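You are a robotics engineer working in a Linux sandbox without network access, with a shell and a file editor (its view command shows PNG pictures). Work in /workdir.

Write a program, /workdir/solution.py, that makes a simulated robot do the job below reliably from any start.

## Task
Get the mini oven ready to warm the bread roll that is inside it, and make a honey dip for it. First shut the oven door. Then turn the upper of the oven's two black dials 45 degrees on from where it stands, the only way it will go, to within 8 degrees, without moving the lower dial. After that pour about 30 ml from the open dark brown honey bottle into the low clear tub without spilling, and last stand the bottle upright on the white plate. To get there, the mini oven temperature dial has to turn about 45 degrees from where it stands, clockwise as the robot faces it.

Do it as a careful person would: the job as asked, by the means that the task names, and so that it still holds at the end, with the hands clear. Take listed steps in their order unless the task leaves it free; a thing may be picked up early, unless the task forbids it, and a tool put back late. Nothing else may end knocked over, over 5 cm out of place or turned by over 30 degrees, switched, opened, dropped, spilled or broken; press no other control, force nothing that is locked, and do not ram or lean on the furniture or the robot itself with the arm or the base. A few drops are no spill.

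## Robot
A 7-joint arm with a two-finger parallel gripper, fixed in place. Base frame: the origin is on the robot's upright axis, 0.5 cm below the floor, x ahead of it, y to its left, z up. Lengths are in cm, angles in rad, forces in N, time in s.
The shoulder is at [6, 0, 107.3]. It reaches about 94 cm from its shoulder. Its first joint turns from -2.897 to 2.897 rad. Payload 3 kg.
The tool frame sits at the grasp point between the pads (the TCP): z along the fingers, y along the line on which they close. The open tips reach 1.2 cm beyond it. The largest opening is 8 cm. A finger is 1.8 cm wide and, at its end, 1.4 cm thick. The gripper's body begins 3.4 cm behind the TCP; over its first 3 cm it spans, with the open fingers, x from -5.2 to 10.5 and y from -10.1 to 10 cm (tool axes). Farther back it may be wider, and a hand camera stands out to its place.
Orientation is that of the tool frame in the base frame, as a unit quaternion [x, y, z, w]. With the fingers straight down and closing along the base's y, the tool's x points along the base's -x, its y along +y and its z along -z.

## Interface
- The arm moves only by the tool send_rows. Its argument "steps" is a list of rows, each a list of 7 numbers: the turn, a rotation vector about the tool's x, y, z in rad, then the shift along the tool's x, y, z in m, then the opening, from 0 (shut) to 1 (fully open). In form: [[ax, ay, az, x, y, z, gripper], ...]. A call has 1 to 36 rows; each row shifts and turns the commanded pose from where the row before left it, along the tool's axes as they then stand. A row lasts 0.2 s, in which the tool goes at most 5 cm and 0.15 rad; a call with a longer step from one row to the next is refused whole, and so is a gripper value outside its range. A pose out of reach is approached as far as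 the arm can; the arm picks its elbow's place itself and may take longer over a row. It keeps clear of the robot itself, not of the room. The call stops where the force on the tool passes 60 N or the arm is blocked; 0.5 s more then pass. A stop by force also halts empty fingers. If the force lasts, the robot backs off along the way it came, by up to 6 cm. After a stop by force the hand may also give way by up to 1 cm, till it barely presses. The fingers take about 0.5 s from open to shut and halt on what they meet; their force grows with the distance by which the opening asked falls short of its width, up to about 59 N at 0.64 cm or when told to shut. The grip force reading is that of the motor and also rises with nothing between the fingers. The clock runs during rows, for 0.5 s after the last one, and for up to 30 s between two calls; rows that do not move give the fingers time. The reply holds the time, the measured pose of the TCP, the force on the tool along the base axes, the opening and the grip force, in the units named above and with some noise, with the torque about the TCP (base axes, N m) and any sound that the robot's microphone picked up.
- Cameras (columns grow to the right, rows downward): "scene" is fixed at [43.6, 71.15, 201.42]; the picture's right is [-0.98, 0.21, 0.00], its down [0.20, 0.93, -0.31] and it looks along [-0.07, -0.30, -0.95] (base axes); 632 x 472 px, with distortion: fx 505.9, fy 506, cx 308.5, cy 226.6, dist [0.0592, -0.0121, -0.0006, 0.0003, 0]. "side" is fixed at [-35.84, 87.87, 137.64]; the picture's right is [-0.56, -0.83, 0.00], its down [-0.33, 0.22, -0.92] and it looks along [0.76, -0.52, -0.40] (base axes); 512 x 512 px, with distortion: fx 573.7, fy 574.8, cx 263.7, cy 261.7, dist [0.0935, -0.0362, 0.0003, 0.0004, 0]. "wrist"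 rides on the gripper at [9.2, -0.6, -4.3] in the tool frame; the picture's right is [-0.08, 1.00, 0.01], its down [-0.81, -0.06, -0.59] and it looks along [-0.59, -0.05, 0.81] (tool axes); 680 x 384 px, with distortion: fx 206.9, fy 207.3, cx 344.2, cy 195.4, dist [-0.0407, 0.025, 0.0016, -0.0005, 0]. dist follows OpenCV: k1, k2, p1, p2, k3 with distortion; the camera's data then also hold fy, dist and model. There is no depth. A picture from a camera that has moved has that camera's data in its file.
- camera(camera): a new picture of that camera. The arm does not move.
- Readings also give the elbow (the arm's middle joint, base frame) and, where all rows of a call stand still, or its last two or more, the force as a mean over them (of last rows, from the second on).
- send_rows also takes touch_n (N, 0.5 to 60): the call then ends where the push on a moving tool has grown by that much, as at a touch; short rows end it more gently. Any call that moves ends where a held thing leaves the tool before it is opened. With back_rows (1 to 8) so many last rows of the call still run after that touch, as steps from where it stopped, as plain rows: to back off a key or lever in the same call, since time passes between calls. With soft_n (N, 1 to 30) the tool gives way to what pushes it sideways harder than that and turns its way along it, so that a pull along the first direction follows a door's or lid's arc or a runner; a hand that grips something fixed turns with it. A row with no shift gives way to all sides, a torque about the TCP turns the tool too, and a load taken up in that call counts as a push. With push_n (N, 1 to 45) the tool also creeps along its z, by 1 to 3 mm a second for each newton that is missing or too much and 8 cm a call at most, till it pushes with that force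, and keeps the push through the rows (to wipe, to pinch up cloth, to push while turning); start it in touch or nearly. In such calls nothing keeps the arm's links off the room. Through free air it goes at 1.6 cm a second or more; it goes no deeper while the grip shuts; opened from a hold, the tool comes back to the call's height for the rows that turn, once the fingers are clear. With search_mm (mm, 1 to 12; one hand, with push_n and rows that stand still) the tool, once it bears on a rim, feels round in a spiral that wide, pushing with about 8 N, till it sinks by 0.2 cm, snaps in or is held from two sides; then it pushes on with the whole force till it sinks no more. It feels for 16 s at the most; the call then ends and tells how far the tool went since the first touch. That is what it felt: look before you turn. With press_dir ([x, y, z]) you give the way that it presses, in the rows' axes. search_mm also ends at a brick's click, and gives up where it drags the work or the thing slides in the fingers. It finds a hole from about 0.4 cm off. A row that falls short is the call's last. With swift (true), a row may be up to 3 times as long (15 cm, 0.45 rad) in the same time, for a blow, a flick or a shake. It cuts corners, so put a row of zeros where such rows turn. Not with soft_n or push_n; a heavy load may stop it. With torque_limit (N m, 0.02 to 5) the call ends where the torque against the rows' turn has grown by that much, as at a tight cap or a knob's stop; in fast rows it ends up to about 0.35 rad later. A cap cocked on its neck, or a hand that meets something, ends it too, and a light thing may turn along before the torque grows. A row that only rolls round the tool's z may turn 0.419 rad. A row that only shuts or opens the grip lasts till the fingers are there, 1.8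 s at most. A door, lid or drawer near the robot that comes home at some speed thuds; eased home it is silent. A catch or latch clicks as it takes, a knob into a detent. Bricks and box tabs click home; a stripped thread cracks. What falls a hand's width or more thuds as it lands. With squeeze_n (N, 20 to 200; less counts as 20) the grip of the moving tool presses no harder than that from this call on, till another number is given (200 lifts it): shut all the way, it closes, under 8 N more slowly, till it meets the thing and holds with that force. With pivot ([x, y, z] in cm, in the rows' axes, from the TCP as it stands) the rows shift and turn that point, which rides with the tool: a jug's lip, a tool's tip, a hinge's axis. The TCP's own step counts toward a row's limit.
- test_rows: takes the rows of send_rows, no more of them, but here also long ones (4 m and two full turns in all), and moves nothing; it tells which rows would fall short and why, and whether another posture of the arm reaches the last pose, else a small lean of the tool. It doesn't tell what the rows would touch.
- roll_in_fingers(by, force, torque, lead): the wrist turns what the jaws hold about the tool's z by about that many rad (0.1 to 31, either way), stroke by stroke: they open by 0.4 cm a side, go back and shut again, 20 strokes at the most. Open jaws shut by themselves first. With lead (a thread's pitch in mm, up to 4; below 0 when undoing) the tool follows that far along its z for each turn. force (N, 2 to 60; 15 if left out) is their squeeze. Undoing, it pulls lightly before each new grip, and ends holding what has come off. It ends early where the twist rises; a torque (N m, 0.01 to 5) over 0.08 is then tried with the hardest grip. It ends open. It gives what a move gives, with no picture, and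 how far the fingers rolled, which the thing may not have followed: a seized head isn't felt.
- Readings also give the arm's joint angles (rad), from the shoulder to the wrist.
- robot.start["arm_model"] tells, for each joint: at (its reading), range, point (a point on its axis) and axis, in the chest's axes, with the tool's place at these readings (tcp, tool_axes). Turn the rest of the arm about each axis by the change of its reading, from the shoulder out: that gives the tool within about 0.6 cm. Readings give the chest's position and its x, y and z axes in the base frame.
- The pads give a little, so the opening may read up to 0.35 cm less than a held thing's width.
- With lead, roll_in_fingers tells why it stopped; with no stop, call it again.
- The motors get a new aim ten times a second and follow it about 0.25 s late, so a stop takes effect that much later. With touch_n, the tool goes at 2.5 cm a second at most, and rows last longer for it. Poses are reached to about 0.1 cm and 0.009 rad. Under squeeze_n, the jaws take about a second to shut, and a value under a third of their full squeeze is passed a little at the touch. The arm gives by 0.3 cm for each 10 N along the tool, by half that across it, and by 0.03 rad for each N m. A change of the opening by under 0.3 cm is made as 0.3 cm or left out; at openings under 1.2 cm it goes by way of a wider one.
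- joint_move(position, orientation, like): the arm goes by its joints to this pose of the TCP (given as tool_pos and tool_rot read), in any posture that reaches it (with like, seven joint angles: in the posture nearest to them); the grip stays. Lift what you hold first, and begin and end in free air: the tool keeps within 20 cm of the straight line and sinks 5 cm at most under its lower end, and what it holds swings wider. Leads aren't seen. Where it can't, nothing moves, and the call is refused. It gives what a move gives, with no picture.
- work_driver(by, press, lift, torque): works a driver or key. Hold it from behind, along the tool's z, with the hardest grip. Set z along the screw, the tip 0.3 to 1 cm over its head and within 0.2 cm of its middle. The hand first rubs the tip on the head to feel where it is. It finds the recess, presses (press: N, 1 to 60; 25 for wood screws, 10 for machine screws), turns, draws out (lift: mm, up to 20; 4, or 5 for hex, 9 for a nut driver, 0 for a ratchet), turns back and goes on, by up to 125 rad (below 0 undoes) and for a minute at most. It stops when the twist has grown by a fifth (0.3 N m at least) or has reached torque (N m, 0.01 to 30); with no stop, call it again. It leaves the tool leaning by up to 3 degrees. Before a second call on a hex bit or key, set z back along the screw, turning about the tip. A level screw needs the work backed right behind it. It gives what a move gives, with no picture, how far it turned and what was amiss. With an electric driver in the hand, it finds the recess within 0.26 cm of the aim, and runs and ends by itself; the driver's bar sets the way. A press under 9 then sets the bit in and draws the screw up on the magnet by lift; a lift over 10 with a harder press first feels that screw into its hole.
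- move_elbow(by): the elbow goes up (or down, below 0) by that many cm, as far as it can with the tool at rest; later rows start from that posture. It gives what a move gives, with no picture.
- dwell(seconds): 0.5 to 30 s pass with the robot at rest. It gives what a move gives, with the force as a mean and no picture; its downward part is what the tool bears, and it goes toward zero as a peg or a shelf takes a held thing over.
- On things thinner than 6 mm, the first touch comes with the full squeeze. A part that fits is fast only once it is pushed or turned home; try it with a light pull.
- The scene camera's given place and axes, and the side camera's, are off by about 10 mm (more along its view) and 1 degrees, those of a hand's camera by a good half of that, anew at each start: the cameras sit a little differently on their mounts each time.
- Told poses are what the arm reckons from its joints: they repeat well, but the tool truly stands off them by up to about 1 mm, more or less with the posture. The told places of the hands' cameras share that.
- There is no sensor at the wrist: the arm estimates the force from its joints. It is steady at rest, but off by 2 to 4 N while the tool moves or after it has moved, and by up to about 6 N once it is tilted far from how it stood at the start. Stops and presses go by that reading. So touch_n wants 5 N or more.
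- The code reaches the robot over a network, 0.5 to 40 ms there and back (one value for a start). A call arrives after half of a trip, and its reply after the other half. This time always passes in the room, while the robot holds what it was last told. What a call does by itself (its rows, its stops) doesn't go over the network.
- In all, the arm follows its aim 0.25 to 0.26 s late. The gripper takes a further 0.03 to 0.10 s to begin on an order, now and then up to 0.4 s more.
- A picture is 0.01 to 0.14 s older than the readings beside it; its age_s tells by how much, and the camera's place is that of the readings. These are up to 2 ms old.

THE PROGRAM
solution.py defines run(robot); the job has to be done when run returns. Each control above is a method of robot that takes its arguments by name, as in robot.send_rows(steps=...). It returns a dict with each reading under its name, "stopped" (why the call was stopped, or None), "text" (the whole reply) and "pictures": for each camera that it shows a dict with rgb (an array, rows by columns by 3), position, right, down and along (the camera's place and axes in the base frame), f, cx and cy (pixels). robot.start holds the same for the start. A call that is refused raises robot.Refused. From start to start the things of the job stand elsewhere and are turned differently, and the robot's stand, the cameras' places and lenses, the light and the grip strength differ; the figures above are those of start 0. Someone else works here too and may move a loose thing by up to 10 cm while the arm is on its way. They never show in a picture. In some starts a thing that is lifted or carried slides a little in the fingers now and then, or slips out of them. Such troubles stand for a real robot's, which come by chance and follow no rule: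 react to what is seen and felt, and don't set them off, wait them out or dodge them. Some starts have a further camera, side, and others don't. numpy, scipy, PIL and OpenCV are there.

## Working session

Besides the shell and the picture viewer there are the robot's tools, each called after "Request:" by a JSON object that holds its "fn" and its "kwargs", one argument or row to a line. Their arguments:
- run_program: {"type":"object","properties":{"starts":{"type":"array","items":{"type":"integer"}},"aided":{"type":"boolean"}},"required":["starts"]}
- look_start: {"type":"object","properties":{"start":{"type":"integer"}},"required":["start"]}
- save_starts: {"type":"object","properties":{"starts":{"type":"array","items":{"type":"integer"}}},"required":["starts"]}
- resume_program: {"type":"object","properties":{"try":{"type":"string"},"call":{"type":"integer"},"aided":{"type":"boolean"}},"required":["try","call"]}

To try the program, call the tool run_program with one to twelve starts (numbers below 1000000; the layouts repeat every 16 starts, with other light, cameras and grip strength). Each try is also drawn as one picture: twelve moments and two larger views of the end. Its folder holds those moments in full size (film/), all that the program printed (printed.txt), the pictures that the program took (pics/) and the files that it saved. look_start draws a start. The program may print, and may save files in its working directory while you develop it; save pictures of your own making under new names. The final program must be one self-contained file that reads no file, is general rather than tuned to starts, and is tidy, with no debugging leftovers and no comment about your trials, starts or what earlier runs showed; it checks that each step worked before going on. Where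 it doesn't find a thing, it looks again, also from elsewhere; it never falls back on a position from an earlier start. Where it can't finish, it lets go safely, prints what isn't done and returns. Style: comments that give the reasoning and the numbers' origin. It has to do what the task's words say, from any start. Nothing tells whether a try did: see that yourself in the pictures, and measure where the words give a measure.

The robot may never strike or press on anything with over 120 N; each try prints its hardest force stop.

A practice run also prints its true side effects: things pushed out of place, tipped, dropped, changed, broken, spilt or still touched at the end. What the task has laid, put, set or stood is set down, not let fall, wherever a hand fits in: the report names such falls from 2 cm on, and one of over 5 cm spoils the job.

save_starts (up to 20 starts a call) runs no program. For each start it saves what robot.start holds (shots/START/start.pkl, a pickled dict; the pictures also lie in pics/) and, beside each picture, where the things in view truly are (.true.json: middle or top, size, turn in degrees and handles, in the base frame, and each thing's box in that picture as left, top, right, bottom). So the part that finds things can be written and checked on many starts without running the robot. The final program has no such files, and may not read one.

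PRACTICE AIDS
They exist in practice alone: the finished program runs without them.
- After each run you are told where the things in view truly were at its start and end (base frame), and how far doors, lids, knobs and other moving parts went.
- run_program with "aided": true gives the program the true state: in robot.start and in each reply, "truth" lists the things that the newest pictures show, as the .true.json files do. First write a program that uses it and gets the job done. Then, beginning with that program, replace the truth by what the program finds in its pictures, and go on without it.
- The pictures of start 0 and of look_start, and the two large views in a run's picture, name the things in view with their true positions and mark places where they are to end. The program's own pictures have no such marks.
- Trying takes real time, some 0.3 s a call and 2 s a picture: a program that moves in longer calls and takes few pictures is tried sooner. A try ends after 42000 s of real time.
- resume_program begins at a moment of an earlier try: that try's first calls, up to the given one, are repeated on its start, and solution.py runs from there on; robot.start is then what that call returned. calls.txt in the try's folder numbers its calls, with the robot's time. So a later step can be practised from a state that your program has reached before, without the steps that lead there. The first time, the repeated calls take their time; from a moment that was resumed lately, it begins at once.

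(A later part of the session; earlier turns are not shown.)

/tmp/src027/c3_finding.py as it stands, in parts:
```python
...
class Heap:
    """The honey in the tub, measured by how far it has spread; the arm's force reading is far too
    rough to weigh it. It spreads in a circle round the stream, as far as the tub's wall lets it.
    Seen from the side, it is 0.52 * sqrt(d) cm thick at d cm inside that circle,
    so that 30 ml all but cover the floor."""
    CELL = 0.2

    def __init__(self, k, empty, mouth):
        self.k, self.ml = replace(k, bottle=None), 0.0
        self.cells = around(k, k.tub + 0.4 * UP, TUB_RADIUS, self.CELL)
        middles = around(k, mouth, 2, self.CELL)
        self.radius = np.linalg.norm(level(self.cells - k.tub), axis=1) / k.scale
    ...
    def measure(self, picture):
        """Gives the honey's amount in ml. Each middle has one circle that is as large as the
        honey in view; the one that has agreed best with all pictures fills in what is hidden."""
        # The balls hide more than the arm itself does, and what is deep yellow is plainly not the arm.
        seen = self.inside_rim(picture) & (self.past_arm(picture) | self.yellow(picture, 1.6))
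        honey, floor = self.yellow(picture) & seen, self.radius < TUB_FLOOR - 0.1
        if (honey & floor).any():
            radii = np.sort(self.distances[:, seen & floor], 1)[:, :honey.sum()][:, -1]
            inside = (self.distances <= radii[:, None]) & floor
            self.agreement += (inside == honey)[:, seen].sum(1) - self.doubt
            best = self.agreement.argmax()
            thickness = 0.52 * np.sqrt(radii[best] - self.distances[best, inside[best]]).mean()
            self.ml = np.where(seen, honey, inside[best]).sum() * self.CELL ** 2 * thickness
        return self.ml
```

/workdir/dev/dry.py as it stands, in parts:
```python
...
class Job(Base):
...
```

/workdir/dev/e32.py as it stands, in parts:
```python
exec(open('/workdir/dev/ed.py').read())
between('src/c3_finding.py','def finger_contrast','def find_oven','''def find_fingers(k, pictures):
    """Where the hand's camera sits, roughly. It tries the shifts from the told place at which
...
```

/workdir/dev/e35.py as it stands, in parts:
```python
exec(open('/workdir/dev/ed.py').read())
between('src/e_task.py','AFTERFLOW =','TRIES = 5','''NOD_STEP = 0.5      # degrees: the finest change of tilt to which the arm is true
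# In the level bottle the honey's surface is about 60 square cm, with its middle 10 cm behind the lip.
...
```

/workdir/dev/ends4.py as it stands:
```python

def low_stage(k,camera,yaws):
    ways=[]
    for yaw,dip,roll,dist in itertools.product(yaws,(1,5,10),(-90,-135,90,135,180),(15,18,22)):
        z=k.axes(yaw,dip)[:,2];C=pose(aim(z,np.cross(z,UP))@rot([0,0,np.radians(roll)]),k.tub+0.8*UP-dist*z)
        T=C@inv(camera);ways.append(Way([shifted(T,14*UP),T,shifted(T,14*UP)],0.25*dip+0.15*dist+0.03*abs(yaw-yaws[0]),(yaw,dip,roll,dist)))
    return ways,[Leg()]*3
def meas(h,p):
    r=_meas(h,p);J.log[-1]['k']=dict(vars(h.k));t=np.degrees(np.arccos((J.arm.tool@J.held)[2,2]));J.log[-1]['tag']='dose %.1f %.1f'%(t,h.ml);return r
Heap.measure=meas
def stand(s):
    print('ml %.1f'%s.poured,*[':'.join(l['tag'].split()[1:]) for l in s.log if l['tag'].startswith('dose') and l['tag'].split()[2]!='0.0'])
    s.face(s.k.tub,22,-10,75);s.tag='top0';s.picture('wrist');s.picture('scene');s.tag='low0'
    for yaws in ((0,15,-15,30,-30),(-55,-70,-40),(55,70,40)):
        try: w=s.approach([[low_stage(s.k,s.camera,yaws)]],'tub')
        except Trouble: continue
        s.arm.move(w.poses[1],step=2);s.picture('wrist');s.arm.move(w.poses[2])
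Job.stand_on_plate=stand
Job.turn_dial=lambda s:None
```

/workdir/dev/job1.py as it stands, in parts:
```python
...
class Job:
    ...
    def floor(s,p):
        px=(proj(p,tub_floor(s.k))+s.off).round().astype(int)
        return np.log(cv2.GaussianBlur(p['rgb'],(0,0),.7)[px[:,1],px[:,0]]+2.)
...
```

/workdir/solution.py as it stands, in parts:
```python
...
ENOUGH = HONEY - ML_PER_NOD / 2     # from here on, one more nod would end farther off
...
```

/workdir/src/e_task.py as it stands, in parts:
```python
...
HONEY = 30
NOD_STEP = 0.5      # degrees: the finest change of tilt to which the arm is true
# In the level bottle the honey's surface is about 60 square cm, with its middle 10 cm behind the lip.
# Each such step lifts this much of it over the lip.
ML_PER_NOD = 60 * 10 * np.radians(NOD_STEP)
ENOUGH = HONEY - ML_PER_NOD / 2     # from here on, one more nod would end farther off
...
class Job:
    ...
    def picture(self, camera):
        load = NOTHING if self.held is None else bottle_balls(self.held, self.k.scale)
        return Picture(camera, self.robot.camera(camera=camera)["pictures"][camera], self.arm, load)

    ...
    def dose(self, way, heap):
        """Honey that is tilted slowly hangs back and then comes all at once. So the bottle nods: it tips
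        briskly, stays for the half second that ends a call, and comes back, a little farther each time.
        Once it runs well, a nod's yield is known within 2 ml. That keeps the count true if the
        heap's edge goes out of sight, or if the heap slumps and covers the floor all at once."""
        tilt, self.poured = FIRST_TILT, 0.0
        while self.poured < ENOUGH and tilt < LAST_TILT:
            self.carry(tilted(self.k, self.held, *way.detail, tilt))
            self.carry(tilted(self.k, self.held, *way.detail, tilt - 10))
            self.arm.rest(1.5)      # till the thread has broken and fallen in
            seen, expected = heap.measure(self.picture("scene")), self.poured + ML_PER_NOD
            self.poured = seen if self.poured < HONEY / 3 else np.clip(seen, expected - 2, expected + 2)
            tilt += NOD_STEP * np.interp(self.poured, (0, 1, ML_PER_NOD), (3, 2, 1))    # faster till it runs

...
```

View /workdir/viz/b.png

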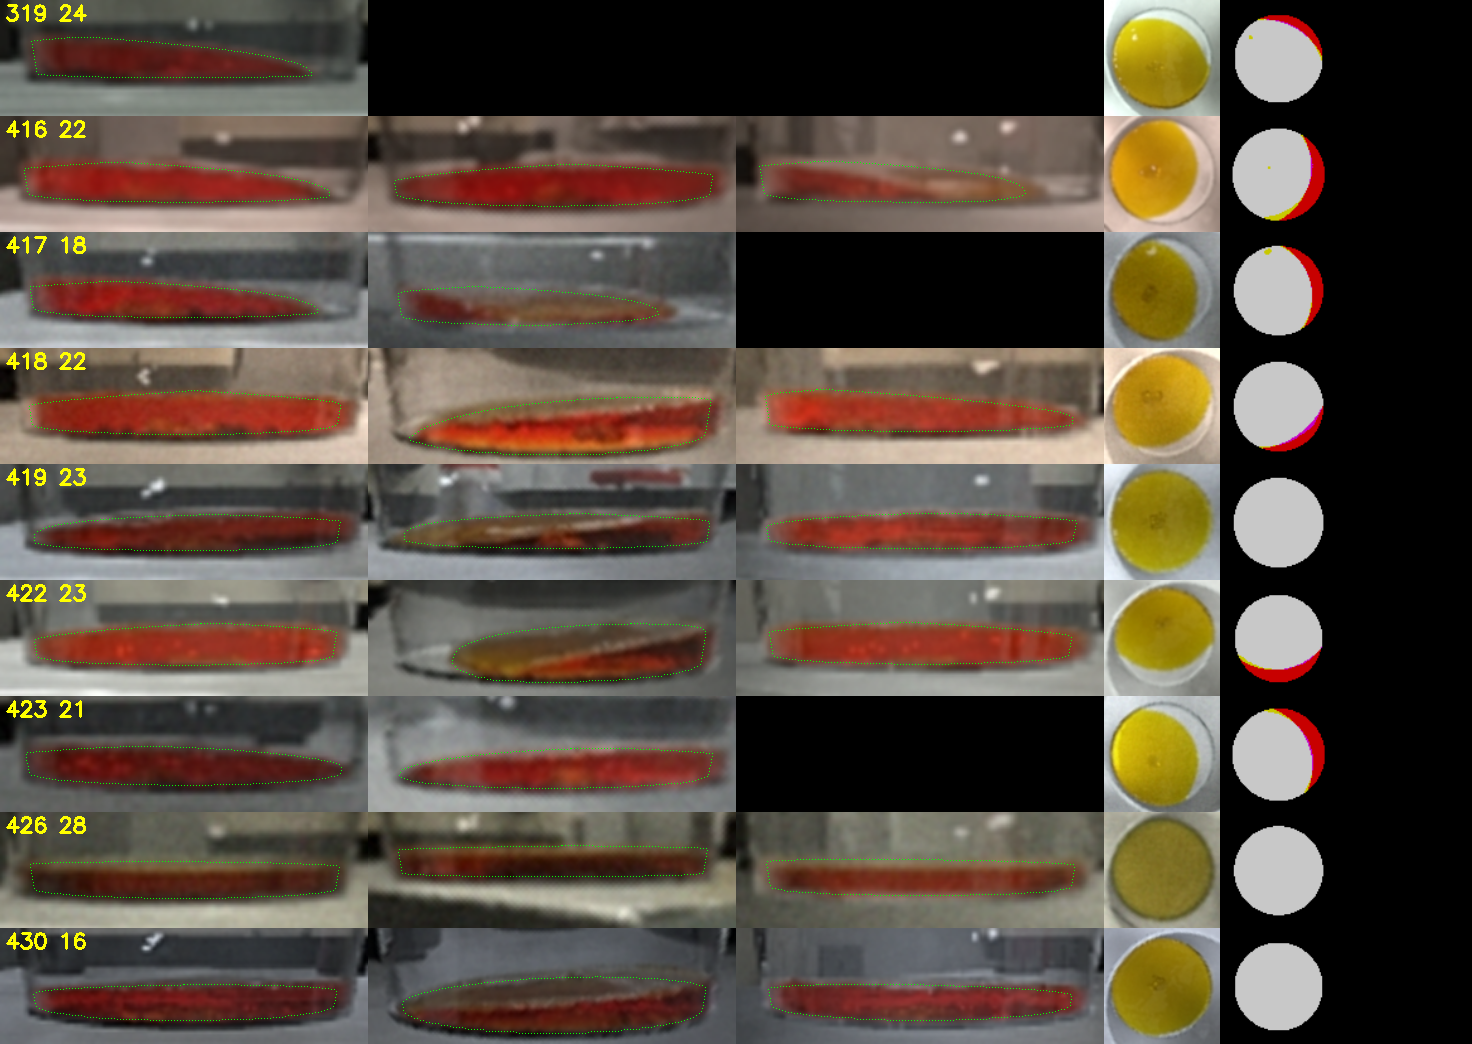

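```bash
cd /workdir && cat dev/ed.py && cat dev/hook.py && python3 - <<'E'
import re
def sub(f,a,b):
    s=open(f).read();assert s.count(a)==1,(f,a,s.count(a));open(f,'w').write(s.replace(a,b))
sub('src/e_task.py','''with its middle 10 cm behind the lip.
# Each such step lifts this much of it over the lip.
ML_PER_NOD = 60 * 10 * np.radians(NOD_STEP)''','''with its middle 9.5 cm behind the lip.
# Each such step lifts this much of it over the lip.
ML_PER_NOD = 60 * 9.5 * np.radians(NOD_STEP)''')
sub('src/e_task.py','''        Once it runs well, a nod's yield is known within 2 ml. That keeps the count true if the
        heap's edge goes out of sight, or if the heap slumps and covers the floor all at once."""
''','''        Once it runs well, a nod's yield is known within 2 ml. From then on the camera counts less and less,
        for at about 20 ml the heap's edge goes out of sight, or the heap slumps and covers the floor."""
''')
sub('src/e_task.py','''            seen, expected = heap.measure(self.picture("scene")), self.poured + ML_PER_NOD
            self.poured = seen if self.poured < HONEY / 3 else np.clip(seen, expected - 2, expected + 2)
''','''            seen, expected = heap.measure(self.picture("scene")), self.poured + ML_PER_NOD * self.k.scale ** 3
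            trust = np.interp(self.poured, (10, 20), (1, 0))
            self.poured = seen if trust == 1 else expected + trust * np.clip(seen - expected, -2, 2)
''')
sub('src/c3_finding.py','it is 0.52 * sqrt(d)','it is 0.5 * sqrt(d)')
sub('src/c3_finding.py','thickness = 0.52 *','thickness = 0.5 *')
E
grep -n "def dose" -A 16 src/e_task.py; grep -n "FIRST_TILT\|LAST_TILT" src/*.py
```

```text
def sub(f,a,b):
    s=open(f).read();assert s.count(a)==1,(f,a,s.count(a));open(f,'w').write(s.replace(a,b))
def between(f,a,b,new):
    s=open(f).read();i=s.index(a);j=s.index(b,i) if b else len(s);open(f,'w').write(s[:i]+new+s[j:])


import pickle
np.set_printoptions(precision=2, suppress=True, linewidth=200)
Base=Job;base_run=run;OUT=open('dev.txt','w')
def note(*a): print(*a,file=OUT,flush=True)
def foot(t): return np.array([*t["centre"][:2], t["foot_top_z"][0]])
class Job(Base):
    def __init__(s,robot):
        global J;J=s
        Base.__init__(s,robot);s.log=[];s.tr={};s.tag='';s.truth(robot.start)
        sw=s.arm.swing
        def swing(g,q):
            t=s.arm.reply['time'];q0=s.arm.joints;sw(g,q);note('  swing dev %.2f len %.2f t %.1f'%(np.abs(s.arm.joints-q).max(),np.abs(q0-q).max(),s.arm.reply['time']-t))
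        s.arm.swing=swing
        jw=s.arm.jaws
        def jaws(w,squeeze=200):
            jw(w,squeeze)
            if w==0: note('  jaws',s.arm.width,'/s %.2f'%(s.arm.width/s.k.scale),s.arm.reply['grip_force'],s.arm.reply['force'])
        s.arm.jaws=jaws
    def truth(s,r):
        for t in r.get('truth') or []:
            o=s.tr.get(t['name'])
            if t['name']=='side plate' and o and np.linalg.norm(np.subtract(t['centre'],o['centre']))>13: continue
            s.tr[t['name']]=t
    def picture(s,c):
        import sys
        load = NOTHING if s.held is None else bottle_balls(s.held, s.k.scale)
        r=s.robot.camera(camera=c);s.truth(r);f=sys._getframe(1);tag=[]
        while f.f_code.co_name!='run': tag.append(f.f_code.co_name);f=f.f_back
        s.log.append(dict(tag=s.tag or '.'.join(t for t in tag[::-1] if t not in('look','seek')),cam=c,tool=s.arm.tool,width=s.arm.width,joints=s.arm.joints,truth=dict(s.tr),time=s.arm.reply['time'],held=s.held,force=s.arm.reply.get('mean force'),k=dict(vars(s.k))))
        return Picture(c,r["pictures"][c],s.arm,load)
    def approach(s,c,what):
        w=Base.approach(s,c,what);note('approach',what,w.detail,s.arm.reply['time'],s.planner.least[0]);return w
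    def onward(s,c):
        w=Base.onward(s,c);note('onward',w and w.detail,s.planner.least[0]);return w
    def let_go(s):
        print('SLIP',s.arm.reply['time'],s.arm.reply['stopped'],s.arm.width,s.k.local((s.arm.tool@s.held)[:3,3]));Base.let_go(s)
DEBUG=[];_sup=support;_min=minimize;_meas=Heap.measure
def support(k,d,p):
    r=_sup(k,d,p);DEBUG.append((r,k));return r
def minimize(*a,**k):
    global FUN
    r=_min(*a,**k);FUN=r.fun;return r
def meas(h,p):
    r=_meas(h,p);J.log[-1]['k']=dict(vars(h.k));t=np.degrees(np.arccos((J.arm.tool@J.held)[2,2]));J.log[-1]['tag']='dose %.1f %.0f'%(t,h.ml)
    note('  dose %.1f ml %.1f'%(t,h.ml),False,'vis %.2f f %.2f'%(h.past_arm(p).mean(),0));return r
Heap.measure=meas
def wrap(name,field,true):
    f=globals()[name]
    def g(k,ps):
        DEBUG.clear();r=f(k,ps);sc,tr=[d[0] for d in DEBUG],[d[1] for d in DEBUG];t=J.tr.get(true);v=getattr(k,field)
        other=max([a for a,b in zip(sc,tr) if not r or np.linalg.norm(getattr(b,field)-v)>1],default=0)
        e=(10*(v-foot(t))@k.oven[:3,:3]).round() if t and r else np.round(v,1) if field=='door' else ''
        note(name,len(J.log),r,'%.2f/%.2f'%(max(sc,default=0),other),k.local(v).round(1) if r and field!='door' else '',e)
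        if not r: print('MISS',name,len(J.log))
        return r
    globals()[name]=g
for a in (('find_bottle','bottle','honey bottle'),('find_tub','tub','portion tub'),('find_plate','plate','side plate'),('find_door','door',''),('find_toaster','toaster',''),('find_oven','hinge','')): wrap(*a)
_da=dial_angle
def dial_angle(k,p,c):
    r=_da(k,p,c);t=J.tr.get('mini oven door');e=''
    if t: u=unit(t['axis']);e=(10*(k.at(DIAL)-t['pivot']-np.column_stack([u,np.cross(UP,u),UP])@[18.1,-.35,17.05]*J.tr['side plate']['size'][0]/20)@k.oven[:3,:3]).round()
    note('dial',r,FUN,e);return r
def run(robot):
    pickle.dump(dict(robot.start),open('start.pkl','wb'))
    try: base_run(robot)
    finally: pickle.dump(J.log,open('log.pkl','wb'))
258:    def dose(self, way, heap):
259-        """Honey that is tilted slowly hangs back and then comes all at once. So the bottle nods: it tips
260-        briskly, stays for the half second that ends a call, and comes back, a little farther each time.
261-        Once it runs well, a nod's yield is known within 2 ml. From then on the camera counts less and less,
262-        for at about 20 ml the heap's edge goes out of sight, or the heap slumps and covers the floor."""
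263-        tilt, self.poured = FIRST_TILT, 0.0
264-        while self.poured < ENOUGH and tilt < LAST_TILT:
265-            self.carry(tilted(self.k, self.held, *way.detail, tilt))
266-            self.carry(tilted(self.k, self.held, *way.detail, tilt - 10))
267-            self.arm.rest(1.5)      # till the thread has broken and fallen in
268-            seen, expected = heap.measure(self.picture("scene")), self.poured + ML_PER_NOD * self.k.scale ** 3
269-            trust = np.interp(self.poured, (10, 20), (1, 0))
270-            self.poured = seen if trust == 1 else expected + trust * np.clip(seen - expected, -2, 2)
271-            tilt += NOD_STEP * np.interp(self.poured, (0, 1, ML_PER_NOD), (3, 2, 1))    # faster till it runs
272-
273-    def pour(self, wary):
274-        """Brings the bottle over the tub, pours, and takes it back to the lane. If wary, it doesn't pour
src/d_ways.py:10:FIRST_TILT, LAST_TILT = 78, 105     # at which the bottle runs if over half full, and if all but empty
src/d_ways.py:142:    tilts = (*TILTS, 90, LAST_TILT, *TILTS[::-1])
src/e_task.py:263:        tilt, self.poured = FIRST_TILT, 0.0
src/e_task.py:264:        while self.poured < ENOUGH and tilt < LAST_TILT:
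```

```bash
cd /workdir
cat > dev/ends5.py <<'E'
_dose=Job.dose
def dose(s,way,heap):
    global ENOUGH
    ENOUGH+=10*(int(round(s.robot.start['pictures']['scene']['f']*10))%2);print('enough',round(ENOUGH,1));_dose(s,way,heap)
Job.dose=dose
E
timeout 500 python3 dev/dry.py 0 5 2>&1 | tail -5
cat src/*.py dev/hook.py dev/ends4.py dev/ends5.py > solution.py && python3 -c "import ast;ast.parse(open('solution.py').read())"
```

```text
0 (-45, -1, 18) Done, with about 29 ml of honey in the tub.
vis 1.00 37s
5 (-75, -1, 18) Done, with about 32 ml of honey in the tub.
vis 0.97 37s
```

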